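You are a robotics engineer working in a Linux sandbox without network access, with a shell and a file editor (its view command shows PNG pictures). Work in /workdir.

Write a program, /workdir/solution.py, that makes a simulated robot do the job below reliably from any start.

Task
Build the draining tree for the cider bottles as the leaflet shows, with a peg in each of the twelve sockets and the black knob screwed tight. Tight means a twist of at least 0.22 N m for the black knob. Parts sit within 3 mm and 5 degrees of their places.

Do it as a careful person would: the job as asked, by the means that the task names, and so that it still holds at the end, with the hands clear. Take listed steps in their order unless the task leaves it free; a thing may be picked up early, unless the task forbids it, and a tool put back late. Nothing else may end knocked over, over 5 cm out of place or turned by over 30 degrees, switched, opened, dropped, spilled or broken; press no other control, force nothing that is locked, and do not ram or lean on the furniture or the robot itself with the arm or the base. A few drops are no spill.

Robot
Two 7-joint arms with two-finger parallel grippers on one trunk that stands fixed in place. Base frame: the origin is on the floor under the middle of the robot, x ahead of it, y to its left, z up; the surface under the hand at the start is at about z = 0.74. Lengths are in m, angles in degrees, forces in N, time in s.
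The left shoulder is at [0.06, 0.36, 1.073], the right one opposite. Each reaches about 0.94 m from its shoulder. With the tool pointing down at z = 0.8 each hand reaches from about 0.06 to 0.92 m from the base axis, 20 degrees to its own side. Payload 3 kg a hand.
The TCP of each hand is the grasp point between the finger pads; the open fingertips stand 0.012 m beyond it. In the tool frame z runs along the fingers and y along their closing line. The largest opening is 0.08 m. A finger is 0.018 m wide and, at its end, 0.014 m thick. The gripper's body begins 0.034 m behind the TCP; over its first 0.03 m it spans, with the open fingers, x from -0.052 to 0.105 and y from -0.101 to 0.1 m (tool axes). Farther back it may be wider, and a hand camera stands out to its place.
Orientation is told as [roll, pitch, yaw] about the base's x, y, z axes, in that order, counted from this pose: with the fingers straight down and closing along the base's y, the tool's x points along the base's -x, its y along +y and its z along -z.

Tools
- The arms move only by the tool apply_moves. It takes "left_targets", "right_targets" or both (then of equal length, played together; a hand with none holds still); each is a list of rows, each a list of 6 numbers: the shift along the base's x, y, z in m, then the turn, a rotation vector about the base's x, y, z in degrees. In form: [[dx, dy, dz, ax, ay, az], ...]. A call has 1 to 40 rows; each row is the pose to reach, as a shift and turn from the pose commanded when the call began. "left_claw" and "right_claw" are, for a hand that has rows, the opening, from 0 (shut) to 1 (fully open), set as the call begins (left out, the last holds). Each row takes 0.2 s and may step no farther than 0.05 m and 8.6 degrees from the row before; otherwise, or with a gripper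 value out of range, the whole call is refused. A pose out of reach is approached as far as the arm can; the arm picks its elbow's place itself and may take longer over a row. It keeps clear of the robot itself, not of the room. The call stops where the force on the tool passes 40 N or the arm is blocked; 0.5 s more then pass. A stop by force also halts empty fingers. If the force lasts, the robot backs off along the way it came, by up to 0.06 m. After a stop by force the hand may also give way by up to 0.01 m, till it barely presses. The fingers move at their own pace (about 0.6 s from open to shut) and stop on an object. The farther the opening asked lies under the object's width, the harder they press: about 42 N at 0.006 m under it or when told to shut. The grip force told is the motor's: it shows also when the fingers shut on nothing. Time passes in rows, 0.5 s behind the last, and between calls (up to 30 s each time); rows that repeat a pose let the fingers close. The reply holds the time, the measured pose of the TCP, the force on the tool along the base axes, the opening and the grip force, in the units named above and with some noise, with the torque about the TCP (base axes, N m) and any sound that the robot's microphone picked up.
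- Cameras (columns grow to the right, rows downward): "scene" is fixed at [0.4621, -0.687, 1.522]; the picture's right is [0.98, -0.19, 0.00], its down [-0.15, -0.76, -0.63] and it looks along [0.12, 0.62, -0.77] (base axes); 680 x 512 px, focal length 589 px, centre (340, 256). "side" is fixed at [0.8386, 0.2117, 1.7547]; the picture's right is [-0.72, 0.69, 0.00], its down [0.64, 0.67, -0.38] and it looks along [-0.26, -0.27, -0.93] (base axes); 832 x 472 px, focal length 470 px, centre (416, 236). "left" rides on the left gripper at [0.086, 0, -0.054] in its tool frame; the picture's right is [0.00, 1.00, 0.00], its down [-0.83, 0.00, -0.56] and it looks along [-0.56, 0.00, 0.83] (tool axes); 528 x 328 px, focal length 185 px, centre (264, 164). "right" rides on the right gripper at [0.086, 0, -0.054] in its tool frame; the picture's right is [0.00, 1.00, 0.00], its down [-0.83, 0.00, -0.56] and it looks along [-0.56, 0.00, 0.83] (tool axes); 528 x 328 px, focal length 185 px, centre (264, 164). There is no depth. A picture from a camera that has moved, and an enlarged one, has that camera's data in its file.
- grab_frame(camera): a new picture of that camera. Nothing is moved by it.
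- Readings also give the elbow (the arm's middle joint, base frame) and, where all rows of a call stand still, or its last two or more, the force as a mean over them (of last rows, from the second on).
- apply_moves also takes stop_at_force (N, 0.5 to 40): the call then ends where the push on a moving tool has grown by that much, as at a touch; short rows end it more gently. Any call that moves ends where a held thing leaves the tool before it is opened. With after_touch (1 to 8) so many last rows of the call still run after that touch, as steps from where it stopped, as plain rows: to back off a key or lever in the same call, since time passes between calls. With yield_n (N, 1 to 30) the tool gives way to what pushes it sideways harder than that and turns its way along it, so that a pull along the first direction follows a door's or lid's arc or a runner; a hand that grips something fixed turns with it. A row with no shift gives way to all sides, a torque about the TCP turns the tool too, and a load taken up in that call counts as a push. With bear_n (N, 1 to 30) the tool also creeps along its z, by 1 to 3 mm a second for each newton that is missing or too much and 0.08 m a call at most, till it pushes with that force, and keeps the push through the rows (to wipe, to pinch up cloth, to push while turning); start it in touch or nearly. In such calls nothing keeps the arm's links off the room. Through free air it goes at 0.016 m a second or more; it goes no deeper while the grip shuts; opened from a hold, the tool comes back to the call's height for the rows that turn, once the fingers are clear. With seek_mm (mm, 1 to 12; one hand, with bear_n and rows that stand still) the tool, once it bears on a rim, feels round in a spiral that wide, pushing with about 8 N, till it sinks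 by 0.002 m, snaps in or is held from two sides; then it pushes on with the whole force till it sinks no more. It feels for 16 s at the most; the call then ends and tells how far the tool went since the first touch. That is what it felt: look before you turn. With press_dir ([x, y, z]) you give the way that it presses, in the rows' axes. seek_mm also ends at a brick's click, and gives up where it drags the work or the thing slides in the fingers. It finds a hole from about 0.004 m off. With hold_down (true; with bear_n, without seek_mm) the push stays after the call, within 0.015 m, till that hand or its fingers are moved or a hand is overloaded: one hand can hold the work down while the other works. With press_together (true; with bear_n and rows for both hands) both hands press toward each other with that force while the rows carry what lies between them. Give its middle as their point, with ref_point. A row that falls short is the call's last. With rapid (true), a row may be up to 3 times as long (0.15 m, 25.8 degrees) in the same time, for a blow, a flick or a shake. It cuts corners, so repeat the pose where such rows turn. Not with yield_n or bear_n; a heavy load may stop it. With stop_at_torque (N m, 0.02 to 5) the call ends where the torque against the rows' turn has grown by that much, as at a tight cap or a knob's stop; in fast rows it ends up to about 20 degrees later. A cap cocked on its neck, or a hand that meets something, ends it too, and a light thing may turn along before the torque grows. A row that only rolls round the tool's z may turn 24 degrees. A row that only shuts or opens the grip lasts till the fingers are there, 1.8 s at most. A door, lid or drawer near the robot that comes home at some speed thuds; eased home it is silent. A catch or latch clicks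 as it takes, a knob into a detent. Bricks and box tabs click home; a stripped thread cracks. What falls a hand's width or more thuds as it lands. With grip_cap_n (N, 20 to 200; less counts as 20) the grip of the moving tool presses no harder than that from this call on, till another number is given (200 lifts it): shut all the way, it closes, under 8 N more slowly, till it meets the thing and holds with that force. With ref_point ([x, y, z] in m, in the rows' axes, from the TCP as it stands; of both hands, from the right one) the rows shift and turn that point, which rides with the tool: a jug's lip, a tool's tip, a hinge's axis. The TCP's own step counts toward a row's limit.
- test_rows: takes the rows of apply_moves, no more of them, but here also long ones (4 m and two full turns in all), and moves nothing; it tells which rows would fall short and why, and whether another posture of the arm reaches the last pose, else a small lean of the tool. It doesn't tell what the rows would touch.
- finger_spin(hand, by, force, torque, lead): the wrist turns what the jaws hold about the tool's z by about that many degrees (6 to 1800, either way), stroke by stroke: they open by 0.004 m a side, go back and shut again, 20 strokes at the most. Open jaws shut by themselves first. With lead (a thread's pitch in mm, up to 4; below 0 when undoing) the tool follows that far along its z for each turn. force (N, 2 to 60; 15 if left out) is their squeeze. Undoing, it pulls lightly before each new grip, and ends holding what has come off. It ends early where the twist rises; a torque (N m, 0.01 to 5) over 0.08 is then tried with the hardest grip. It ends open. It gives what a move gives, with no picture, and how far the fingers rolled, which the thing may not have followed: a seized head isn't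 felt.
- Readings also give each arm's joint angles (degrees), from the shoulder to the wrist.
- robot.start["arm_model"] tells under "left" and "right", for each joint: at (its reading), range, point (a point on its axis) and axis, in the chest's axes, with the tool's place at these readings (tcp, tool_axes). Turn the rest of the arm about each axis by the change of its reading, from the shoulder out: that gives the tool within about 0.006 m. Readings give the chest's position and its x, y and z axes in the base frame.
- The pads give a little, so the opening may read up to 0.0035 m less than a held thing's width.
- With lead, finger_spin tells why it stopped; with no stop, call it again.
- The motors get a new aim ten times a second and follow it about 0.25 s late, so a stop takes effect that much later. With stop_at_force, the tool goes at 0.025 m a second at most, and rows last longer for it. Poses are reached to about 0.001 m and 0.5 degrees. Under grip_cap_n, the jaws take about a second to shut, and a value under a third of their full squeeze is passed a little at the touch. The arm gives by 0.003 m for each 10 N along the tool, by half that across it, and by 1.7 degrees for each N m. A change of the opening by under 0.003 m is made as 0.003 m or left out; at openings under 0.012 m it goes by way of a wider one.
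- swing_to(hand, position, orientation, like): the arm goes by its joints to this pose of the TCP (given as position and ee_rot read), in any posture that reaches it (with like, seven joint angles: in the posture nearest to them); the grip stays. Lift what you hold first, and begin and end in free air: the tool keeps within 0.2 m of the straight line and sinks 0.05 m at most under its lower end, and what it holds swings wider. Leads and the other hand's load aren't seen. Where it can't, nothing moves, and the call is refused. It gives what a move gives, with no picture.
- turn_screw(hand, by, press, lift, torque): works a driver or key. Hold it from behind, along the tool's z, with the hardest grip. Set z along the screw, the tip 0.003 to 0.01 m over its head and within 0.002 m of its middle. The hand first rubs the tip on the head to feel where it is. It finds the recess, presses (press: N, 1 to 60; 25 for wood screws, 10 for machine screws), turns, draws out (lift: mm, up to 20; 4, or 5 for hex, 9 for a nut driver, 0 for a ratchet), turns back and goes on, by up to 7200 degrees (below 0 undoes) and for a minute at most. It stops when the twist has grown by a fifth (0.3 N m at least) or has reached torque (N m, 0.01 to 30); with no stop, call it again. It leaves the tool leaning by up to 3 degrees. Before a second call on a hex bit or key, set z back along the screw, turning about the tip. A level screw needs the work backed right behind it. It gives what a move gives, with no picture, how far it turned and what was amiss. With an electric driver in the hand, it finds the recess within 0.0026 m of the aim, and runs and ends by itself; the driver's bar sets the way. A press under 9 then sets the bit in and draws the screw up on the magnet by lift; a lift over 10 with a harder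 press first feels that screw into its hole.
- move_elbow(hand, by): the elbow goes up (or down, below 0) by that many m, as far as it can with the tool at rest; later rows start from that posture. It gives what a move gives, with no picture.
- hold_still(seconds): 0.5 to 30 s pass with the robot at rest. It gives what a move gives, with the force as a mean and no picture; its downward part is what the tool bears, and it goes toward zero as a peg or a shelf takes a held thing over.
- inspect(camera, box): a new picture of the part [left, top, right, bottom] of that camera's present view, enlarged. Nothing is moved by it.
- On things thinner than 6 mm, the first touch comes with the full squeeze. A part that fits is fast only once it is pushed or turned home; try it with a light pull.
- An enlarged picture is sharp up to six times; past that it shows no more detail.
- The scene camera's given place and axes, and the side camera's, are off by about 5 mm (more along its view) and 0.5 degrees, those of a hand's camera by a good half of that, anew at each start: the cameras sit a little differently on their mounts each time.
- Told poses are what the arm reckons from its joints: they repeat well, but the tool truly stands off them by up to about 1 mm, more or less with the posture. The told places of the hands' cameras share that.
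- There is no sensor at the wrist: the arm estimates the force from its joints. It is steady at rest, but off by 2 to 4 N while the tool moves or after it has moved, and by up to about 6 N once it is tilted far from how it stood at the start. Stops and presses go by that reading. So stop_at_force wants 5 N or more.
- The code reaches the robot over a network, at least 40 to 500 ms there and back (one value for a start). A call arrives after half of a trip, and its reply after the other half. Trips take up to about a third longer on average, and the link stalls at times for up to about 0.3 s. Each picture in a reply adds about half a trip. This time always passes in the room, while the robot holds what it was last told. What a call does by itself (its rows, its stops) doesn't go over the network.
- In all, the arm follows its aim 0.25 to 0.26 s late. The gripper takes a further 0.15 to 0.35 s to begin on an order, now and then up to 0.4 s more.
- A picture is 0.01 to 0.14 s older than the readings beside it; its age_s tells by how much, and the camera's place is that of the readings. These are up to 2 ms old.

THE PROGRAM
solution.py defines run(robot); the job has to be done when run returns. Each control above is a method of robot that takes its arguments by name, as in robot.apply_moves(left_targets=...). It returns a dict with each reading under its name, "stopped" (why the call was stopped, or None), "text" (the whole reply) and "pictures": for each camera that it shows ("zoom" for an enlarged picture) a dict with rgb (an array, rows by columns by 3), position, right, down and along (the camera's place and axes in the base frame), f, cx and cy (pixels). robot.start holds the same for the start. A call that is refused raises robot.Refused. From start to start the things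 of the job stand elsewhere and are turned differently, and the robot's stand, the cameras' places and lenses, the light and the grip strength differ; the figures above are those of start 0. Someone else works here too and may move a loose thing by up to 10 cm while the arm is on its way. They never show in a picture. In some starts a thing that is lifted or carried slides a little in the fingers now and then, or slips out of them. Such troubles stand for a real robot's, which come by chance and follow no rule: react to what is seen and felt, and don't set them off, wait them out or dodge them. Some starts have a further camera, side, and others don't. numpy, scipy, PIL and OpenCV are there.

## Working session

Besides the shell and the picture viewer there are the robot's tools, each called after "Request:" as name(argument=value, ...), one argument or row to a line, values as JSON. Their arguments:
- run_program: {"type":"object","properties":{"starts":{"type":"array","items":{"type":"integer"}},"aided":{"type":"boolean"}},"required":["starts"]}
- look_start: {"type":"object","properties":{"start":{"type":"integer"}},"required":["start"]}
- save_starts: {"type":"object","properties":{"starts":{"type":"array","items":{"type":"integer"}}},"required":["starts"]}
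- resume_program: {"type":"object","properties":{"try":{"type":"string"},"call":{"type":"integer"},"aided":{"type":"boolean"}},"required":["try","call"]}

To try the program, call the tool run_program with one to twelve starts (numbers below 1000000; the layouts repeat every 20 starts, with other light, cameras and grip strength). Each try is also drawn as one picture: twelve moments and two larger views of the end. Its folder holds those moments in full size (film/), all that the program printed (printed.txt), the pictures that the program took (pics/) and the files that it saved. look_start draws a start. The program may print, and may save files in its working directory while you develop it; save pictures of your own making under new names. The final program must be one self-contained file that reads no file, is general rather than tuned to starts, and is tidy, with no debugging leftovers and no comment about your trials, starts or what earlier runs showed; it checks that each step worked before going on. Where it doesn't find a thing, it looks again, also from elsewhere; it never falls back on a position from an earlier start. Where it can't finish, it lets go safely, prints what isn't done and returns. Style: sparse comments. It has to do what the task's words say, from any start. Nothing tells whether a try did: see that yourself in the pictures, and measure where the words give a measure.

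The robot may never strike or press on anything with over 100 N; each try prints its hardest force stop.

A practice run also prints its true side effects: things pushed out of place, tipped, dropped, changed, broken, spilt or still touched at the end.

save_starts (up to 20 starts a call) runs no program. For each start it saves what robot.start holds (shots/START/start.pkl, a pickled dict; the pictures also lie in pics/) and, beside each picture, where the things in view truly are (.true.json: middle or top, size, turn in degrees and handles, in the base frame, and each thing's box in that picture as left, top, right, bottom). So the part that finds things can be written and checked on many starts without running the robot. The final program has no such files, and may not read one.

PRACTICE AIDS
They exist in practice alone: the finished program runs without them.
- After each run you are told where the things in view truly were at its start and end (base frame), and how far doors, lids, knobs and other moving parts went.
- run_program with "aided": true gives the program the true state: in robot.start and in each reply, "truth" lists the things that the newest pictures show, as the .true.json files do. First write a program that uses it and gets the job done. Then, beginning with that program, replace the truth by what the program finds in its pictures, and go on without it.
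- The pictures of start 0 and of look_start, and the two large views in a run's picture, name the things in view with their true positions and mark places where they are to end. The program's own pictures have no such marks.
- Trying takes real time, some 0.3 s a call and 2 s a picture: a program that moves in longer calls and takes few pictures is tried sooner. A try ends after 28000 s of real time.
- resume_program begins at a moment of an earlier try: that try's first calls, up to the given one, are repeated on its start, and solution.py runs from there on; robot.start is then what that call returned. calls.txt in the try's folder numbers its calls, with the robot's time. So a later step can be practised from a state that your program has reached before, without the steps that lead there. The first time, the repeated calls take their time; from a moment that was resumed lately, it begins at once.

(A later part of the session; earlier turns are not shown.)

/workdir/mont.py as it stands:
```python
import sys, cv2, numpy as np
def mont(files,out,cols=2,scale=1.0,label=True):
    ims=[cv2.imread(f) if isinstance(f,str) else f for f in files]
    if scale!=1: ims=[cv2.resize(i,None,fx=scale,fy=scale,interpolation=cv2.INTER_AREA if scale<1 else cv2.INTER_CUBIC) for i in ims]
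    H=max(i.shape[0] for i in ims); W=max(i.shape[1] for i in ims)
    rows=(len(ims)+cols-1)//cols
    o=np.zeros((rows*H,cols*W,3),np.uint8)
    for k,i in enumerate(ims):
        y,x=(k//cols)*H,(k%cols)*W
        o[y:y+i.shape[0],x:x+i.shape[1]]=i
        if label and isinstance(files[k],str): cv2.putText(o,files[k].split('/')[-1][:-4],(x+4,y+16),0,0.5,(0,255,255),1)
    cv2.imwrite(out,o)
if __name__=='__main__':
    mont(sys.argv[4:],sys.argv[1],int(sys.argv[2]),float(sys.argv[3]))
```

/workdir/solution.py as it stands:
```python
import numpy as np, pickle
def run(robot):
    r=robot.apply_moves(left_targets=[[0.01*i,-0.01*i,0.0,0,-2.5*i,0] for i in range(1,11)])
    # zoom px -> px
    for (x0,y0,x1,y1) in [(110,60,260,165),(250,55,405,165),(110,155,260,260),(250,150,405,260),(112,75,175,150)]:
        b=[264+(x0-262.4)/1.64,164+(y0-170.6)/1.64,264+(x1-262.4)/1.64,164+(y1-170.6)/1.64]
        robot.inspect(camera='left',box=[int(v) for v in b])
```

View /workdir/v/a.png

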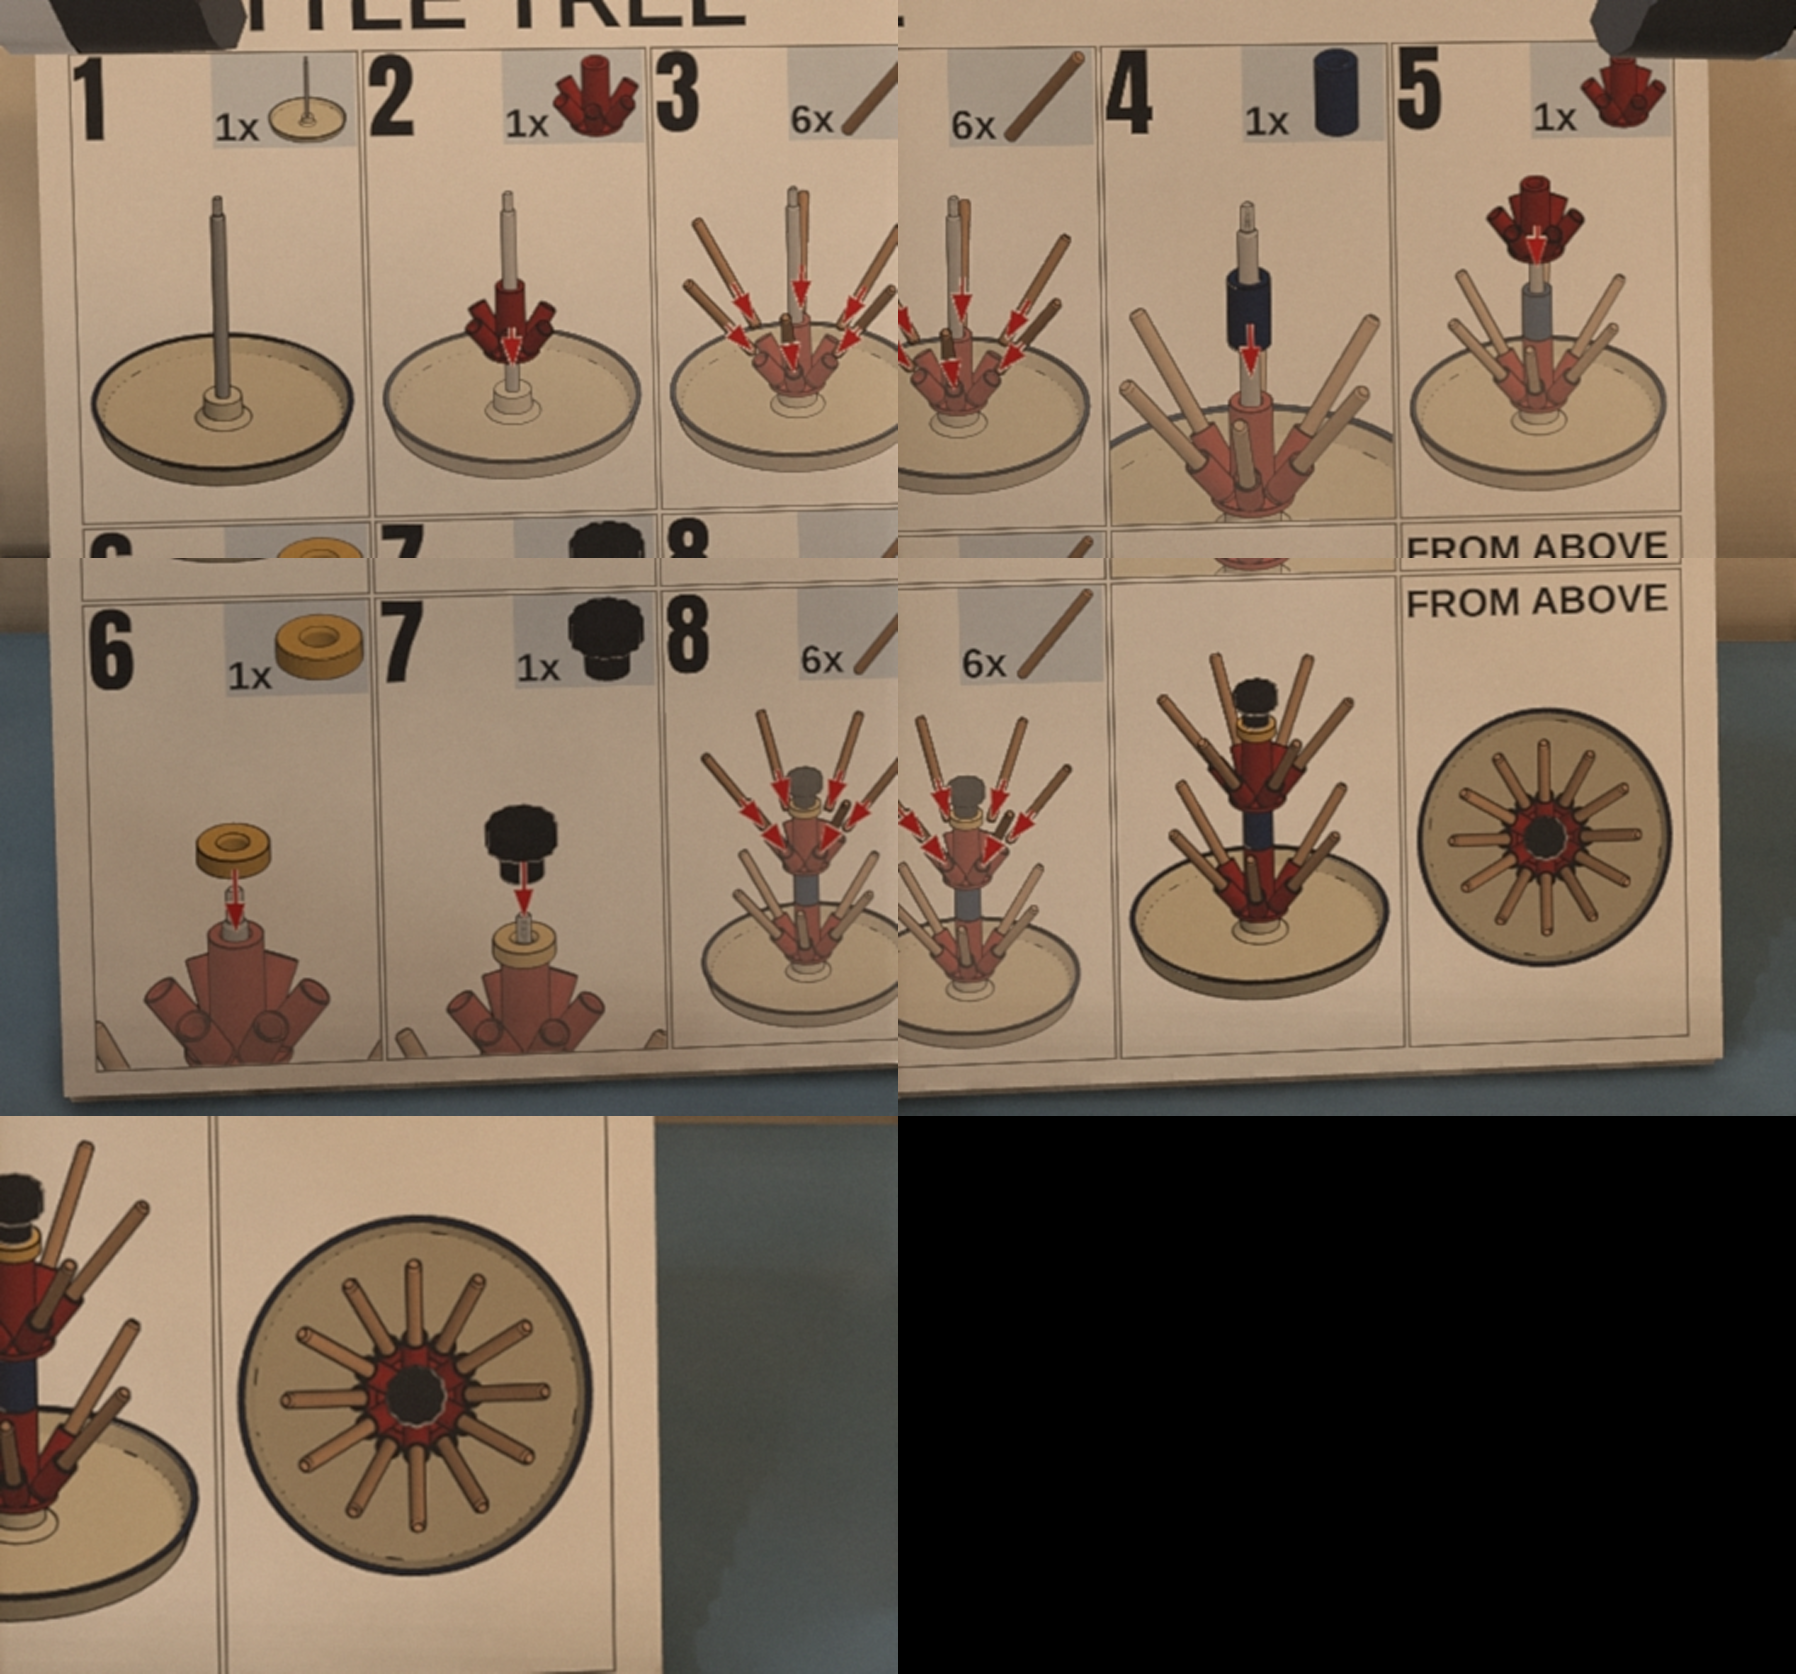

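```bash
cd /workdir; mkdir -p ex; cat > ex/base.py <<'EOF'
import numpy as np, pickle, cv2
from scipy.spatial.transform import Rotation as Rot
np.set_printoptions(precision=4,suppress=True,linewidth=160)
R0=np.diag([-1.,1.,-1.])
def rv(v): return Rot.from_rotvec(np.asarray(v,float),degrees=True).as_matrix()
def torv(R): return Rot.from_matrix(R).as_rotvec(degrees=True)
def from_rpy(e): return Rot.from_euler('xyz',e,degrees=True).as_matrix()@R0
def to_rpy(R): return Rot.from_matrix(R@R0).as_euler('xyz',degrees=True)
def tool(yaw=0,tilt=0):
    # yaw 0: camera toward -x; tilt>0 lowers the camera side
    return rv([0,0,yaw])@rv([0,-tilt,0])@R0
class Bot:
    def __init__(s,robot):
        s.r=robot; s.last=dict(robot.start); s.log=[]
    def upd(s,r):
        s.last.update({k:v for k,v in r.items() if k!='pictures'}); return r
    def pose(s,h): return np.array(s.last[h+'_position']),from_rpy(s.last[h+'_ee_rot'])
    def brief(s,h,tag=''):
        L=s.last
        extra=[l for l in L['text'].split('\n') if not l.startswith(('left','right','chest','time_s'))]
        print(tag,'t',L['time_s'],h,L[h+'_position'],L[h+'_ee_rot'],'F',L[h+'_ft_force'],'T',L[h+'_wrist_torque'],'gap',L[h+'_finger_gap'],L[h+'_grasp_force'],'q',L[h+'_joint angles'],L['stopped'] or '',extra or '')
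    def rows(s,h,p,R,step=0.035,turn=7.5,hold=0):
        p0,Ra=s.pose(h)
        d=np.asarray(p)-p0; w=torv(R@Ra.T) if R is not None else np.zeros(3)
        n=int(max(1,np.ceil(np.linalg.norm(d)/step),np.ceil(np.linalg.norm(w)/turn)))
        n=min(n,40-hold)
        rows=[[float(x) for x in np.r_[d,w]*k/n] for k in range(1,n+1)]
        return rows+[rows[-1]]*hold
    def move(s,h,p,R=None,claw=None,step=0.035,turn=7.5,hold=0,**kw):
        a={h+'_targets':s.rows(h,p,R,step,turn,hold)}
        if claw is not None: a[h+'_claw']=float(np.clip(claw/0.08,0,1))
        return s.upd(s.r.apply_moves(**a,**kw))
    def claw(s,h,w,n=1,**kw):
        return s.upd(s.r.apply_moves(**{h+'_targets':[[0]*6]*n,h+'_claw':float(np.clip(w/0.08,0,1))},**kw))
    def cam(s,h):
        if h in('left','right'):
            p,R=s.pose(h)
            c,sn=np.cos(np.radians(34.1)),np.sin(np.radians(34.1))
            return p+R@[0.086,0,-0.054],np.array([R@[0,1,0],R@[-c,0,-sn],R@[-sn,0,c]]),185.1,264,164
        P=s.r.start['pictures'][h]
        return P['position'],np.array([P['right'],P['down'],P['along']]),P['f'],P['cx'],P['cy']
    def keep(s,pic,h,tag):
        s.log.append(dict(pic=pic,cam=h,tag=tag,state={k:v for k,v in s.last.items() if k not in('pictures','text','arm_model')}))
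        return pic
    def frame(s,h,tag=''):
        r=s.r.grab_frame(camera=h); 
        if 'truth' in r: s.last['truth']=r['truth']
        return s.keep(r['pictures'][h],h,tag)
    def zoom(s,h,pt,rad,tag=''):
        c,M,f,cx,cy=s.cam(h); q=M@(np.asarray(pt)-c)
        u,v=cx+f*q[0]/q[2],cy+f*q[1]/q[2]; r=f*rad*np.linalg.norm(q)/q[2]**2
        b=[max(0,u-r),max(0,v-r),min(2*cx,u+r),min(2*cy,v+r)]
        r=s.r.inspect(camera=h,box=[int(round(x)) for x in b])
        if 'truth' in r: s.last['truth']=r['truth']
        return s.keep(r['pictures']['zoom'],h,tag)
    def save(s): pickle.dump(s.log,open('log.pkl','wb'))
EOF
cat > ex/e1.py <<'EOF'
import time
def run(robot):
    b=Bot(robot); t0=time.time()
    try:
        # gripper geometry: right hand posed before the left camera
        b.move('right',[0.5,-0.2,1.1],tool(0)); b.brief('right')
        b.move('left',[0.5,0.15,1.12],tool(-90,0)); b.brief('left')
        b.move('left',[0.5,0.12,1.2],tool(-90,56)); b.brief('left')
        b.frame('left','hand side'); b.zoom('left',[0.48,-0.2,1.16],0.1,'hand side')
        b.move('right',[0.5,-0.2,1.1],tool(-90),claw=0.03); b.brief('right')
        b.zoom('left',[0.5,-0.2,1.16],0.1,'hand front')
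        b.zoom('left',[0.5,-0.2,1.12],0.03,'fingers front')
        b.frame('right','fingers 30')
        b.move('right',[0.5,-0.2,1.1],tool(0),claw=0.0); b.brief('right')
        b.zoom('left',[0.5,-0.2,1.12],0.03,'fingers side')
        b.zoom('right',[0.5,-0.2,1.1],0.03,'fingers shut')
        b.move('left',[0.5,0.3,1.12],tool(0,0)); b.brief('left')
        b.claw('right',0.08)
        hub=np.array([0.782,-0.366,0.78])
        for yaw,tilt,back in [(0,0,0.09),(0,-30,0.09),(60,10,0.10),(-90,0,0.09),(120,0,0.09),(0,30,0.12)]:
            R=tool(yaw,tilt); d=R@[-0.42,0,0.9]
            p=hub-d*(0.07+back)-R@[0.086,0,-0.054]
            if p[2]<0.84: p=p-d*(0.84-p[2])/-d[2]
            b.move('right',p,R); b.brief('right')
            b.zoom('right',hub,0.05,'hub')
        b.move('right',[0.7,-0.3,1.05],tool(0))
        top=np.array([0.602,-0.02,0.96])
        for yaw,tilt in [(0,0),(90,0),(90,35),(45,-30)]:
            R=tool(yaw,tilt)
            p=top+R@[0,0,-0.045]+[0,0,0.012]
            b.move('right',p,R); b.brief('right')
            b.zoom('right',top,0.025,'rod')
            b.frame('right','dish')
    finally:
        b.save(); print('real',time.time()-t0)
EOF
cat ex/base.py ex/e1.py > solution.py
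```

```text
(no output)
```

Request:
run_program(
  starts=[0],
)

```text
start 0: the program ran to its end; ended at 52 s after 39 calls; force stops 0; side effects: none; picture: runs/004_start0/film.png
truly, at the start (base frame, m): enamel drip dish middle [0.602, -0.02, 0.856], turned -72.0 degrees; six-socket hub middle [0.75, 0.197, 0.773], turned 104.0 degrees; tree peg middle [0.598, 0.29, 0.799], turned -111.0 degrees; tree peg middle [0.581, 0.245, 0.799], turned -111.0 degrees; tree peg middle [0.564, 0.2, 0.799], turned -111.0 degrees; tree peg middle [0.643, 0.273, 0.799], turned -111.0 degrees; tree peg middle [0.626, 0.228, 0.799], turned -111.0 degrees; tree peg middle [0.608, 0.183, 0.799], turned -111.0 degrees; six-socket hub middle [0.782, -0.366, 0.773], turned 152.0 degrees; tree peg middle [0.477, -0.2, 0.799], turned -96.0 degrees; tree peg middle [0.472, -0.248, 0.799], turned -96.0 degrees; tree peg middle [0.466, -0.295, 0.799], turned -96.0 degrees; tree peg middle [0.525, -0.205, 0.799], turned -96.0 degrees; tree peg middle [0.519, -0.253, 0.799], turned -96.0 degrees; tree peg middle [0.514, -0.301, 0.799], turned -96.0 degrees; blue spacer middle [0.413, 0.372, 0.762], turned 160.0 degrees
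truly, at the end (base frame, m): enamel drip dish middle [0.602, -0.02, 0.856], turned -72.0 degrees; six-socket hub middle [0.75, 0.197, 0.773], turned 104.0 degrees; tree peg middle [0.598, 0.29, 0.799], turned -111.0 degrees; tree peg middle [0.581, 0.245, 0.799], turned -111.0 degrees; tree peg middle [0.564, 0.2, 0.799], turned -111.0 degrees; tree peg middle [0.643, 0.273, 0.799], turned -111.0 degrees; tree peg middle [0.626, 0.228, 0.799], turned -111.0 degrees; tree peg middle [0.608, 0.183, 0.799], turned -111.0 degrees; six-socket hub middle [0.782, -0.366, 0.773], turned 152.0 degrees; tree peg middle [0.477, -0.2, 0.799], turned -96.0 degrees; tree peg middle [0.472, -0.248, 0.799], turned -96.0 degrees; tree peg middle [0.466, -0.295, 0.799], turned -96.0 degrees; tree peg middle [0.525, -0.205, 0.799], turned -96.0 degrees; tree peg middle [0.519, -0.253, 0.799], turned -96.0 degrees; tree peg middle [0.514, -0.301, 0.799], turned -96.0 degrees; blue spacer middle [0.413, 0.372, 0.762], turned 160.0 degrees
 0.1 q [10.8, -15.0, 8.6, 130.4, 2.4, 64.5, 18.1]  
 t 4.6 left [0.5001, 0.1506, 1.1197] [-0.3, 0.0, -90.2] F [0.2, -2.8, -0.6] T [0.24, 0.09, 0.02] gap 0.08 0.1 q [24.2, -12.2, 1.2, 124.9, 0.4, 67.5, -65.1]  
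 t 7.5 left [0.4999, 0.12, 1.1999] [0.2, -55.8, -89.7] F [1.7, -0.3, -0.6] T [-0.15, 0.05, -0.15] gap 0.08 0.1 q [31.2, -20.1, -15.9, 131.7, 56.0, 62.5, -99.5]  
 t 10.6 right [0.5002, -0.1999, 1.1003] [-0.1, -0.2, -90.2] F [-0.1, -2.1, 1.1] T [0.4, -0.19, 0.12] gap 0.0302 0.1 q [0.5, -15.6, 18.2, 130.4, 5.2, 64.7, 106.0]  
 t 14.1 right [0.4999, -0.1994, 1.0997] [0.1, 0.0, 0.5] F [0.6, 0.3, 0.8] T [0.06, -0.24, 0.0] gap 0.0 31.7 q [10.7, -15.1, 8.7, 130.7, 2.6, 64.3, 17.5]  
 t 18.4 left [0.4999, 0.299, 1.1202] [-0.1, -0.2, -0.1] F [-1.2, -0.7, -0.4] T [-0.02, -0.12, -0.1] gap 0.08 0.1 q [-3.4, -20.4, 10.1, 132.5, 3.9, 67.4, 4.5]  
 t 22.9 right [0.8009, -0.3658, 0.8695] [0.1, 0.4, 0.3] F [1.3, -0.1, -0.2] T [0.16, -0.13, 0.16] gap 0.0796 0.0 q [-1.0, 48.0, 0.7, 75.9, -0.5, 56.5, -0.6]  
 t 24.2 right [0.819, -0.3668, 0.8599] [0.0, 12.8, -0.2] F [0.7, -1.7, -1.0] T [0.28, -0.05, 0.07] gap 0.0796 0.1 q [-0.6, 71.5, 0.4, 32.5, -0.5, 88.7, -0.2]  
 t 26.7 right [0.7792, -0.3677, 0.8809] [-0.3, -10.0, 60.4] F [0.5, -3.4, 0.8] T [0.39, -0.16, 0.2] gap 0.0796 0.0 q [-15.3, 41.3, 15.9, 89.8, -2.3, 45.3, -62.4]  
 t 31.6 right [0.7829, -0.3853, 0.87] [0.0, 0.0, -90.3] F [-0.3, 0.3, 0.8] T [-0.07, -0.14, 0.07] gap 0.0796 0.2 q [11.4, 45.5, -17.4, 82.7, 15.3, 54.0, 80.2]  
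 t 34.3 right [0.7788, -0.37, 0.8702] [0.1, 0.1, -151.1] F [0.8, -0.9, -0.3] T [0.25, 0.0, 0.09] gap 0.0796 0.1 q [46.7, 85.1, -85.4, 79.5, 84.4, 86.3, 118.6]  
 t 39.1 right [0.7288, -0.366, 0.8846] [-0.2, -30.2, 0.3] F [0.3, -1.7, 0.7] T [0.16, -0.34, 0.13] gap 0.0796 0.0 q [67.6, 74.5, -77.3, 113.3, 105.6, 52.1, -54.8]  
 t 43.5 right [0.6026, -0.0201, 1.017] [-0.1, -0.1, 0.1] F [-0.1, -1.5, -0.9] T [0.28, -0.21, 0.1] gap 0.0796 0.1 q [93.1, 69.3, -93.4, 96.6, 69.0, 90.7, -4.3]  
 t 46.6 right [0.6009, -0.0193, 1.0169] [0.0, 0.1, 90.2] F [1.5, -1.5, 0.8] T [0.28, -0.17, 0.14] gap 0.0796 0.1 q [93.5, 60.3, -87.0, 97.4, 60.6, 83.7, -91.6]  
 t 48.4 right [0.6026, -0.0457, 1.0096] [0.0, -34.8, 90.0] F [-0.2, -0.6, -0.5] T [0.29, -0.26, 0.0] gap 0.0796 0.0 q [90.8, 45.3, -82.3, 113.1, 84.0, 78.7, -111.2]  
 t 51.5 right [0.6181, -0.0049, 1.0107] [-0.1, 29.9, 44.9] F [0.2, -2.1, 1.3] T [0.62, -0.16, 0.07] gap 0.0796 0.0 q [62.4, 69.7, -76.3, 46.7, 50.3, 120.4, -32.5]  
real 41.15565752983093
```

```bash
cd /workdir; R=$(ls -d runs/* | tail -1); ls $R; python3 mont.py v/a.png 3 1.2 $(ls $R/pics/*.png | grep -v 000_ | head -12)
```

```text
calls.txt
film
film.png
log.pkl
pics
printed.txt
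solution.py
```

View /workdir/v/a.png

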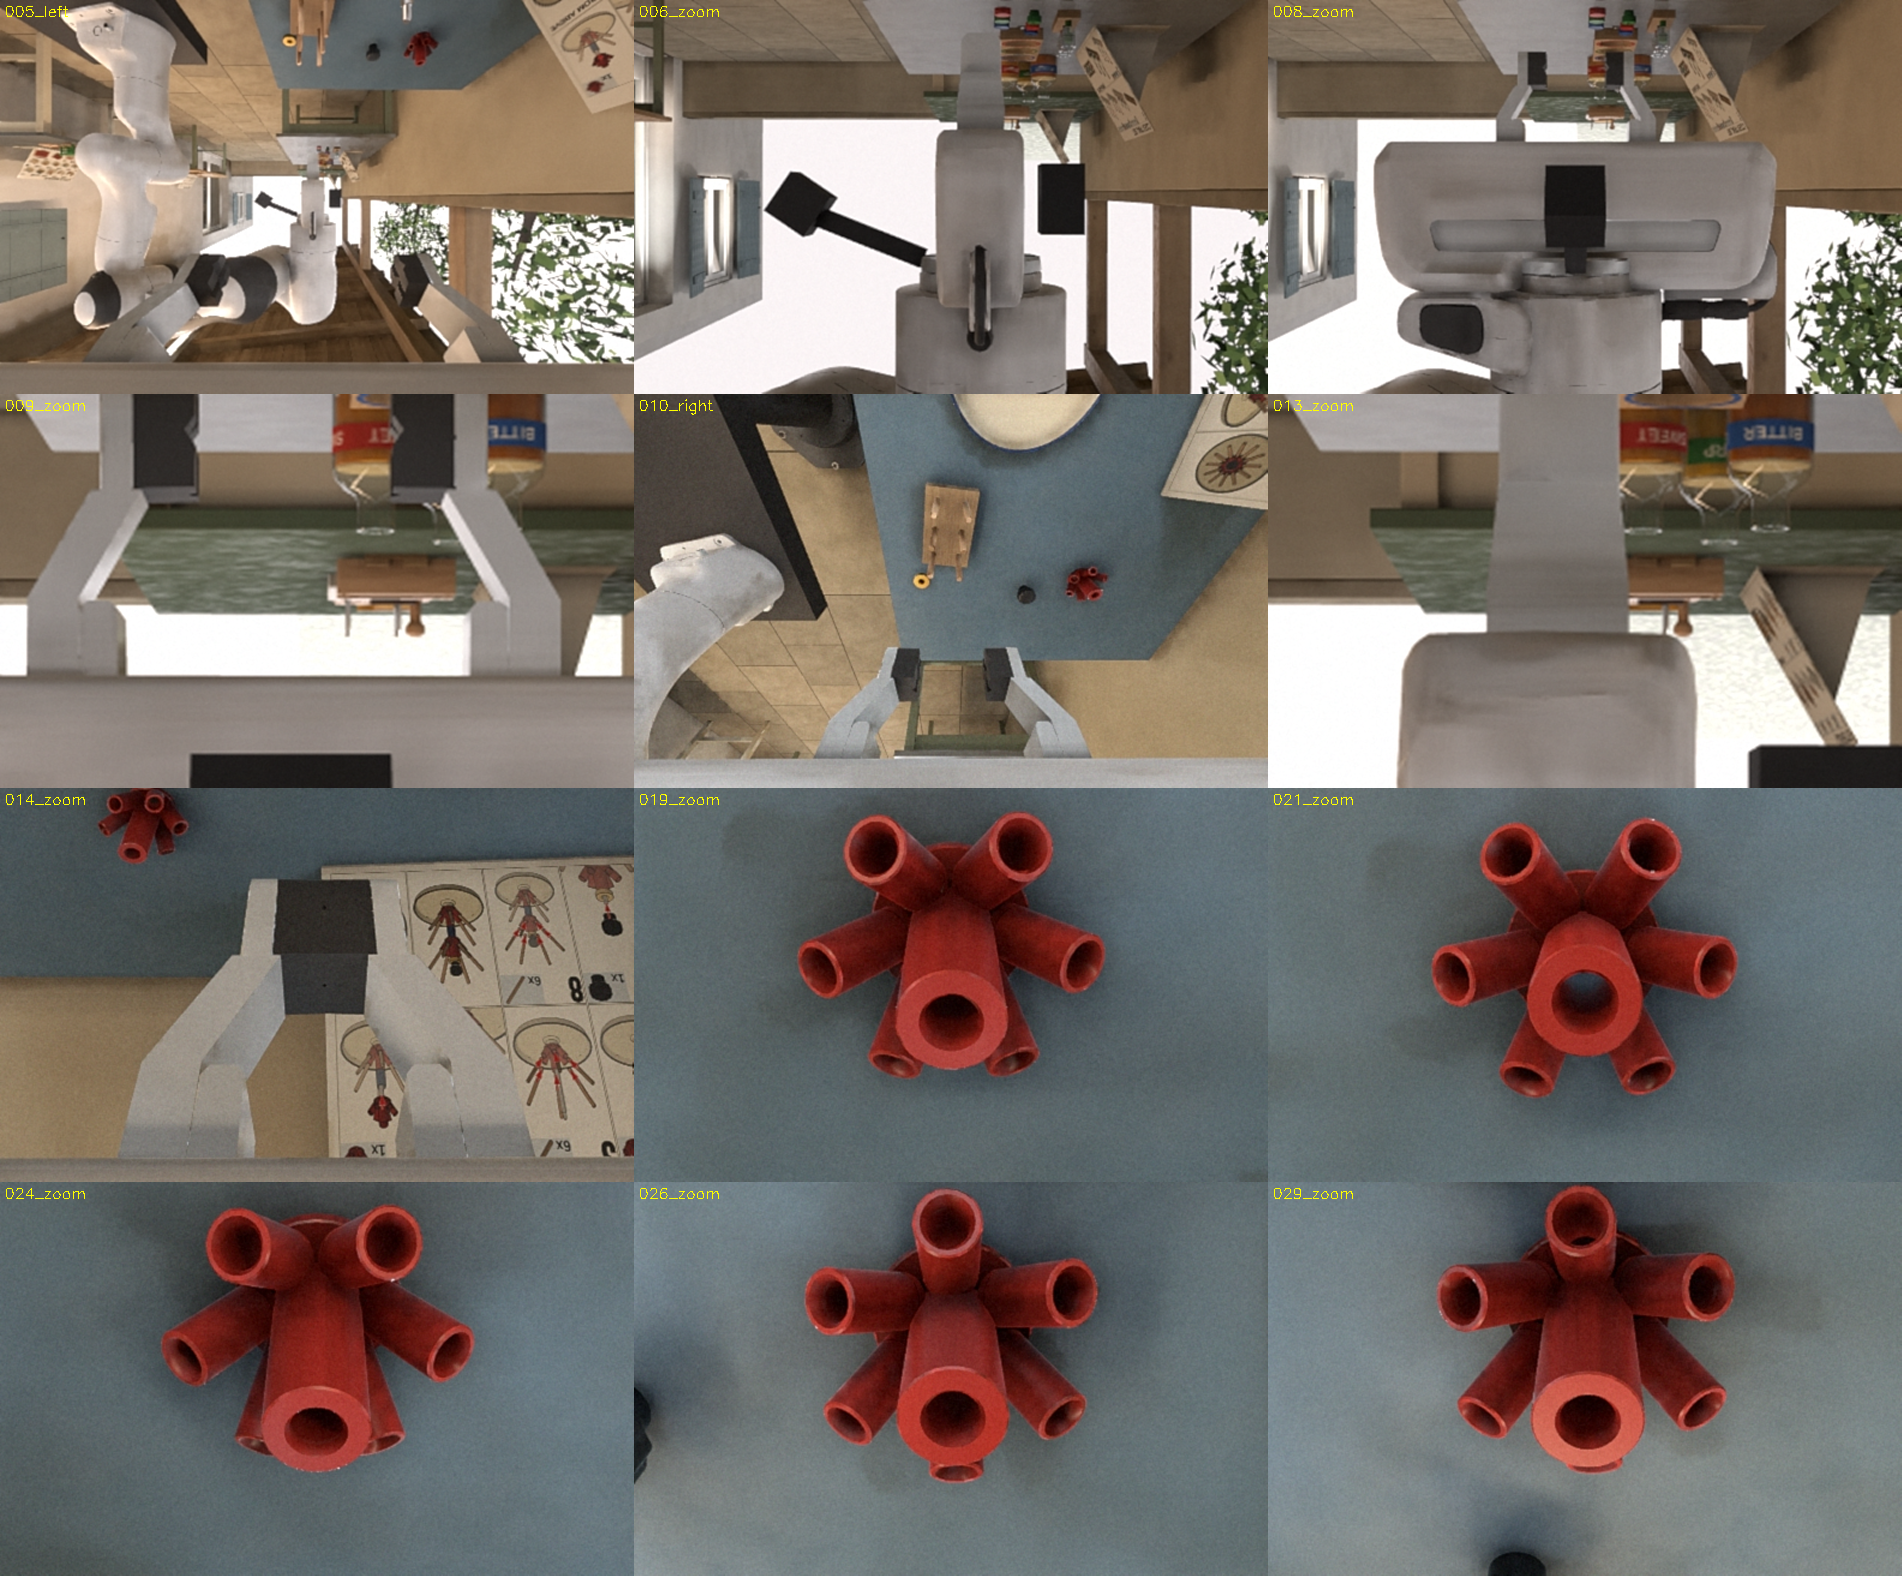

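```bash
cd /workdir; cat > rect.py <<'EOF'
import numpy as np, cv2, pickle, sys
sys.path.insert(0,'ex')
from base import *
def proj(pic,P):
    q=(np.asarray(P)-pic['position'])@np.array([pic['right'],pic['down'],pic['along']]).T
    return np.stack([pic['cx']+pic['f']*q[...,0]/q[...,2],pic['cy']+pic['f']*q[...,1]/q[...,2]],-1)
def rect(pic,o,a,b,ra,rb,res,grid=0.01):
    A=np.arange(ra[0],ra[1],res); B=np.arange(rb[0],rb[1],res)
    P=np.asarray(o)+A[None,:,None]*np.asarray(a)+B[:,None,None]*np.asarray(b)
    uv=proj(pic,P).astype(np.float32)-0.5
    im=cv2.remap(np.ascontiguousarray(pic['rgb'][:,:,::-1]),uv[...,0],uv[...,1],cv2.INTER_CUBIC)
    ov=im.copy()
    for g in np.arange(np.ceil(ra[0]/grid),ra[1]/grid):
        x=int((g*grid-ra[0])/res); cv2.line(ov,(x,0),(x,9999),(0,255,0),1); cv2.putText(im,str(int(round(g*grid*1000))),(x+1,10),0,0.35,(255,0,255),1); cv2.putText(ov,str(int(round(g*grid*1000))),(x+1,10),0,0.35,(255,0,255),1)
    for g in np.arange(np.ceil(rb[0]/grid),rb[1]/grid):
        y=int((g*grid-rb[0])/res); cv2.line(ov,(0,y),(9999,y),(0,255,0),1); cv2.putText(im,str(int(round(g*grid*1000))),(1,y-1),0,0.35,(255,0,255),1); cv2.putText(ov,str(int(round(g*grid*1000))),(1,y-1),0,0.35,(255,0,255),1)
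    return cv2.addWeighted(im,0.7,ov,0.3,0)
EOF
python3 -c "
from rect import *
from mont import mont
L=pickle.load(open('runs/004_start0/log.pkl','rb'))
for i,l in enumerate(L): print(i,l['tag'],l['pic']['f'])
def tp(l): return np.array(l['state']['right_position']),from_rpy(l['state']['right_ee_rot'])
p,R=tp(L[1]); a=rect(L[1]['pic'],p,R[:,0],R[:,2],(-0.07,0.13),(-0.15,0.03),0.00027)
p,R=tp(L[2]); b=rect(L[2]['pic'],p,R[:,1],R[:,2],(-0.11,0.11),(-0.15,0.03),0.00027)
mont([a,b],'v/a.png',2)
mont([np.ascontiguousarray(l['pic']['rgb'][:,:,::-1]) for l in L[13:]],'v/b.png',3)
"
```

```text
0 hand side 185.1
1 hand side 674.5
2 hand front 674.5
3 fingers front 2248.4
4 fingers 30 185.1
5 fingers side 2248.4
6 fingers shut 463.4
7 hub 505.9
8 hub 497.6
9 hub 542.0
10 hub 505.9
11 hub 542.0
12 hub 607.1
13 rod 919.8
14 dish 185.1
15 rod 919.8
16 dish 185.1
17 rod 879.8
18 dish 185.1
19 rod 919.8
20 dish 185.1
```

View /workdir/v/a.png

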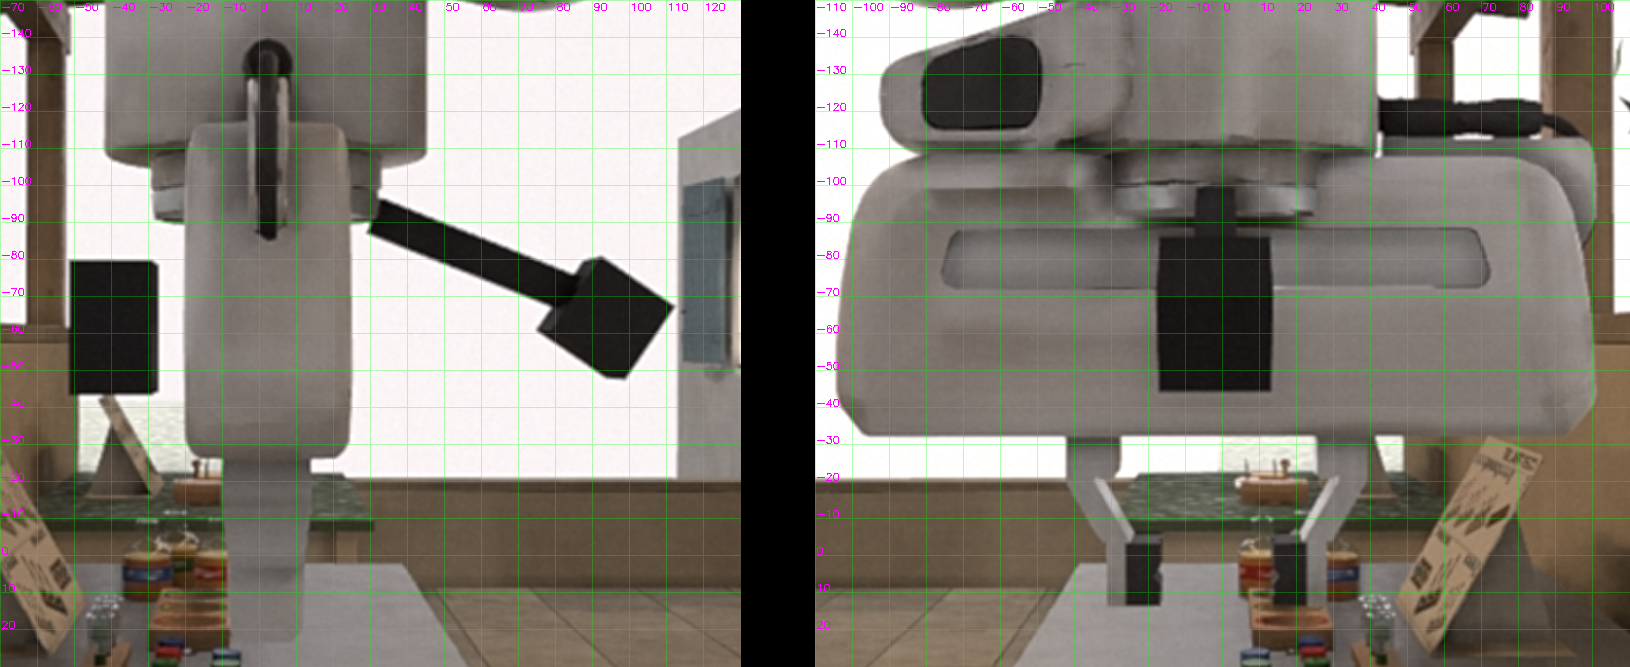

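View /workdir/v/b.png

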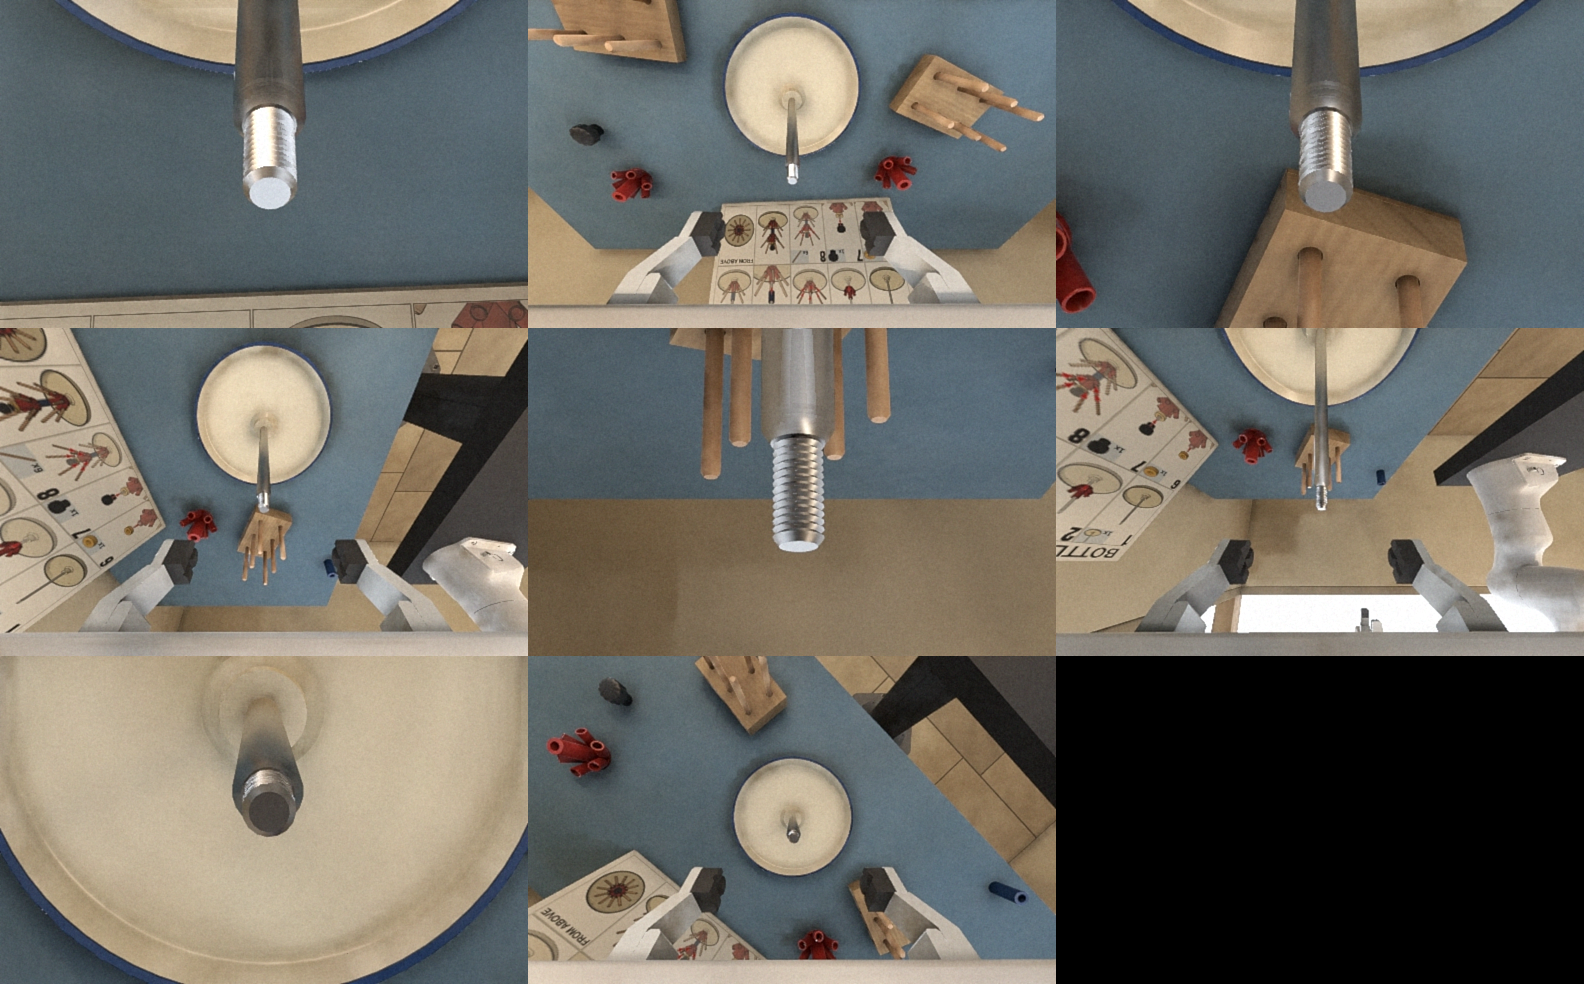

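```bash
cd /workdir; python3 -c "
from rect import *
from mont import mont
ims=[]
for i in range(20):
    s=pickle.load(open(f'shots/{i}/start.pkl','rb'))
    for h in ('left','right'):
        p=np.array(s[h+'_position']);R=from_rpy(s[h+'_ee_rot']);P=s['pictures'][h]
        M=np.array([P['right'],P['down'],P['along']])@R
        if i<8: print(i,h,(R.T@(P['position']-p))*1000,'pitch',np.degrees(np.arctan2(-M[2,0],M[2,2])).round(2),np.degrees(M[0,[0,2]]).round(2), s[h+'_finger_gap'])
        if i<6:
            im=cv2.resize(np.hstack([P['rgb'][200:320,150:210,::-1],P['rgb'][200:320,318:378,::-1]]),None,fx=2.5,fy=2.5,interpolation=cv2.INTER_CUBIC)
            cv2.line(im,(0,30),(999,30),(0,255,0),1);cv2.line(im,(100,0),(100,999),(0,255,0),1);cv2.line(im,(200,0),(200,999),(0,255,0),1)
            ims.append(im)
mont(ims,'v/a.png',6)
L=pickle.load(open('runs/004_start0/log.pkl','rb'))
for l in L:
    h=l['cam'];s=l['state'];P=l['pic']
    p=np.array(s[h+'_position']);R=from_rpy(s[h+'_ee_rot'])
    M=np.array([P['right'],P['down'],P['along']])@R
    print(h,(R.T@(P['position']-p))*1000,'pitch',np.degrees(np.arctan2(-M[2,0],M[2,2])).round(2),np.degrees(M[0,[0,2]]).round(2))
"
```

```text
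0 left [ 83.8065  -0.5    -53.6464] pitch 34.07 [0.07 0.04] 0.08
0 right [ 86.3986  -0.8508 -54.4   ] pitch 34.08 [0.12 0.07] 0.08
1 left [ 88.6995  -0.3548 -53.5   ] pitch 34.13 [ 0.03 -0.02] 0.08
1 right [ 86.3   0.6 -54.3] pitch 34.18 [0.04 0.05] 0.08
2 left [ 87.9962   2.2536 -53.4   ] pitch 34.26 [0.05 0.13] 0.08
2 right [ 85.9938   0.3053 -54.1506] pitch 34.19 [-0.01  0.08] 0.08
3 left [ 87.0905  -2.0518 -53.7481] pitch 34.2 [0.02 0.05] 0.08
3 right [ 86.6999  -0.1513 -54.3   ] pitch 34.16 [0.08 0.02] 0.08
4 left [ 84.4     -1.1064 -53.602 ] pitch 34.18 [0.02 0.03] 0.08
4 right [ 86.3988  -0.4524 -54.4   ] pitch 34.19 [ 0.05 -0.05] 0.08
5 left [ 86.5959  -2.4511 -53.5   ] pitch 34.34 [-0.11 -0.09] 0.08
5 right [ 86.6004   0.1489 -54.1   ] pitch 34.32 [-0.1  -0.09] 0.08
6 left [ 86.3  -2.2 -54. ] pitch 34.22 [-0.03 -0.07] 0.0799
6 right [ 86.6   0.  -54.5] pitch 34.21 [-0.03 -0.05] 0.0799
7 left [ 84.3  -2.  -53.4] pitch 34.19 [-0.07  0.05] 0.0801
7 right [ 86.3  -0.4 -54.2] pitch 34.2 [-0.01  0.02] 0.0801
left [ 86.6449   2.3719 -53.2978] pitch 34.26 [0.11 0.03]
left [ 86.6449   2.3719 -53.2978] pitch 34.25 [0.11 0.03]
left [ 86.6187   2.2729 -53.4375] pitch 34.25 [0.11 0.03]
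left [ 86.5625   2.2721 -53.3548] pitch 34.25 [0.11 0.03]
right [ 85.6122  -0.2936 -53.8987] pitch 34.22 [0.28 0.12]
left [ 86.5625   2.2721 -53.3548] pitch 34.25 [0.11 0.03]
right [ 86.0072  -0.355  -54.1007] pitch 34.09 [-0.    0.09]
right [ 85.9852  -0.457  -54.3019] pitch 34.15 [0.12 0.07]
right [ 86.4973  -0.6524 -54.3882] pitch 34.12 [0.08 0.08]
right [ 86.5578  -0.4664 -54.2532] pitch 34.11 [-0.   -0.12]
right [ 86.1993  -0.3513 -54.3   ] pitch 34.24 [0.19 0.03]
right [ 85.8315   0.5915 -54.0493] pitch 34.38 [0.12 0.04]
right [ 86.327   -0.7557 -54.0594] pitch 34.1 [0.05 0.03]
right [ 86.3055  -0.3444 -54.5502] pitch 34.08 [ 0.08 -0.07]
right [ 86.4051  -0.1442 -54.5507] pitch 34.07 [ 0.12 -0.11]
right [ 86.5966  -0.1981 -54.5489] pitch 34.18 [ 0.01 -0.07]
right [ 86.5962  -0.0981 -54.5489] pitch 34.17 [-0.07 -0.07]
right [ 86.6859  -0.2    -54.5246] pitch 34.18 [-0.01 -0.15]
right [ 86.7931  -0.1    -54.7209] pitch 34.16 [-0.03 -0.14]
right [ 86.3744  -0.3194 -54.0353] pitch 34.04 [ 0.05 -0.04]
right [ 86.325   -0.0364 -53.9488] pitch 34.02 [ 0.08 -0.07]
```

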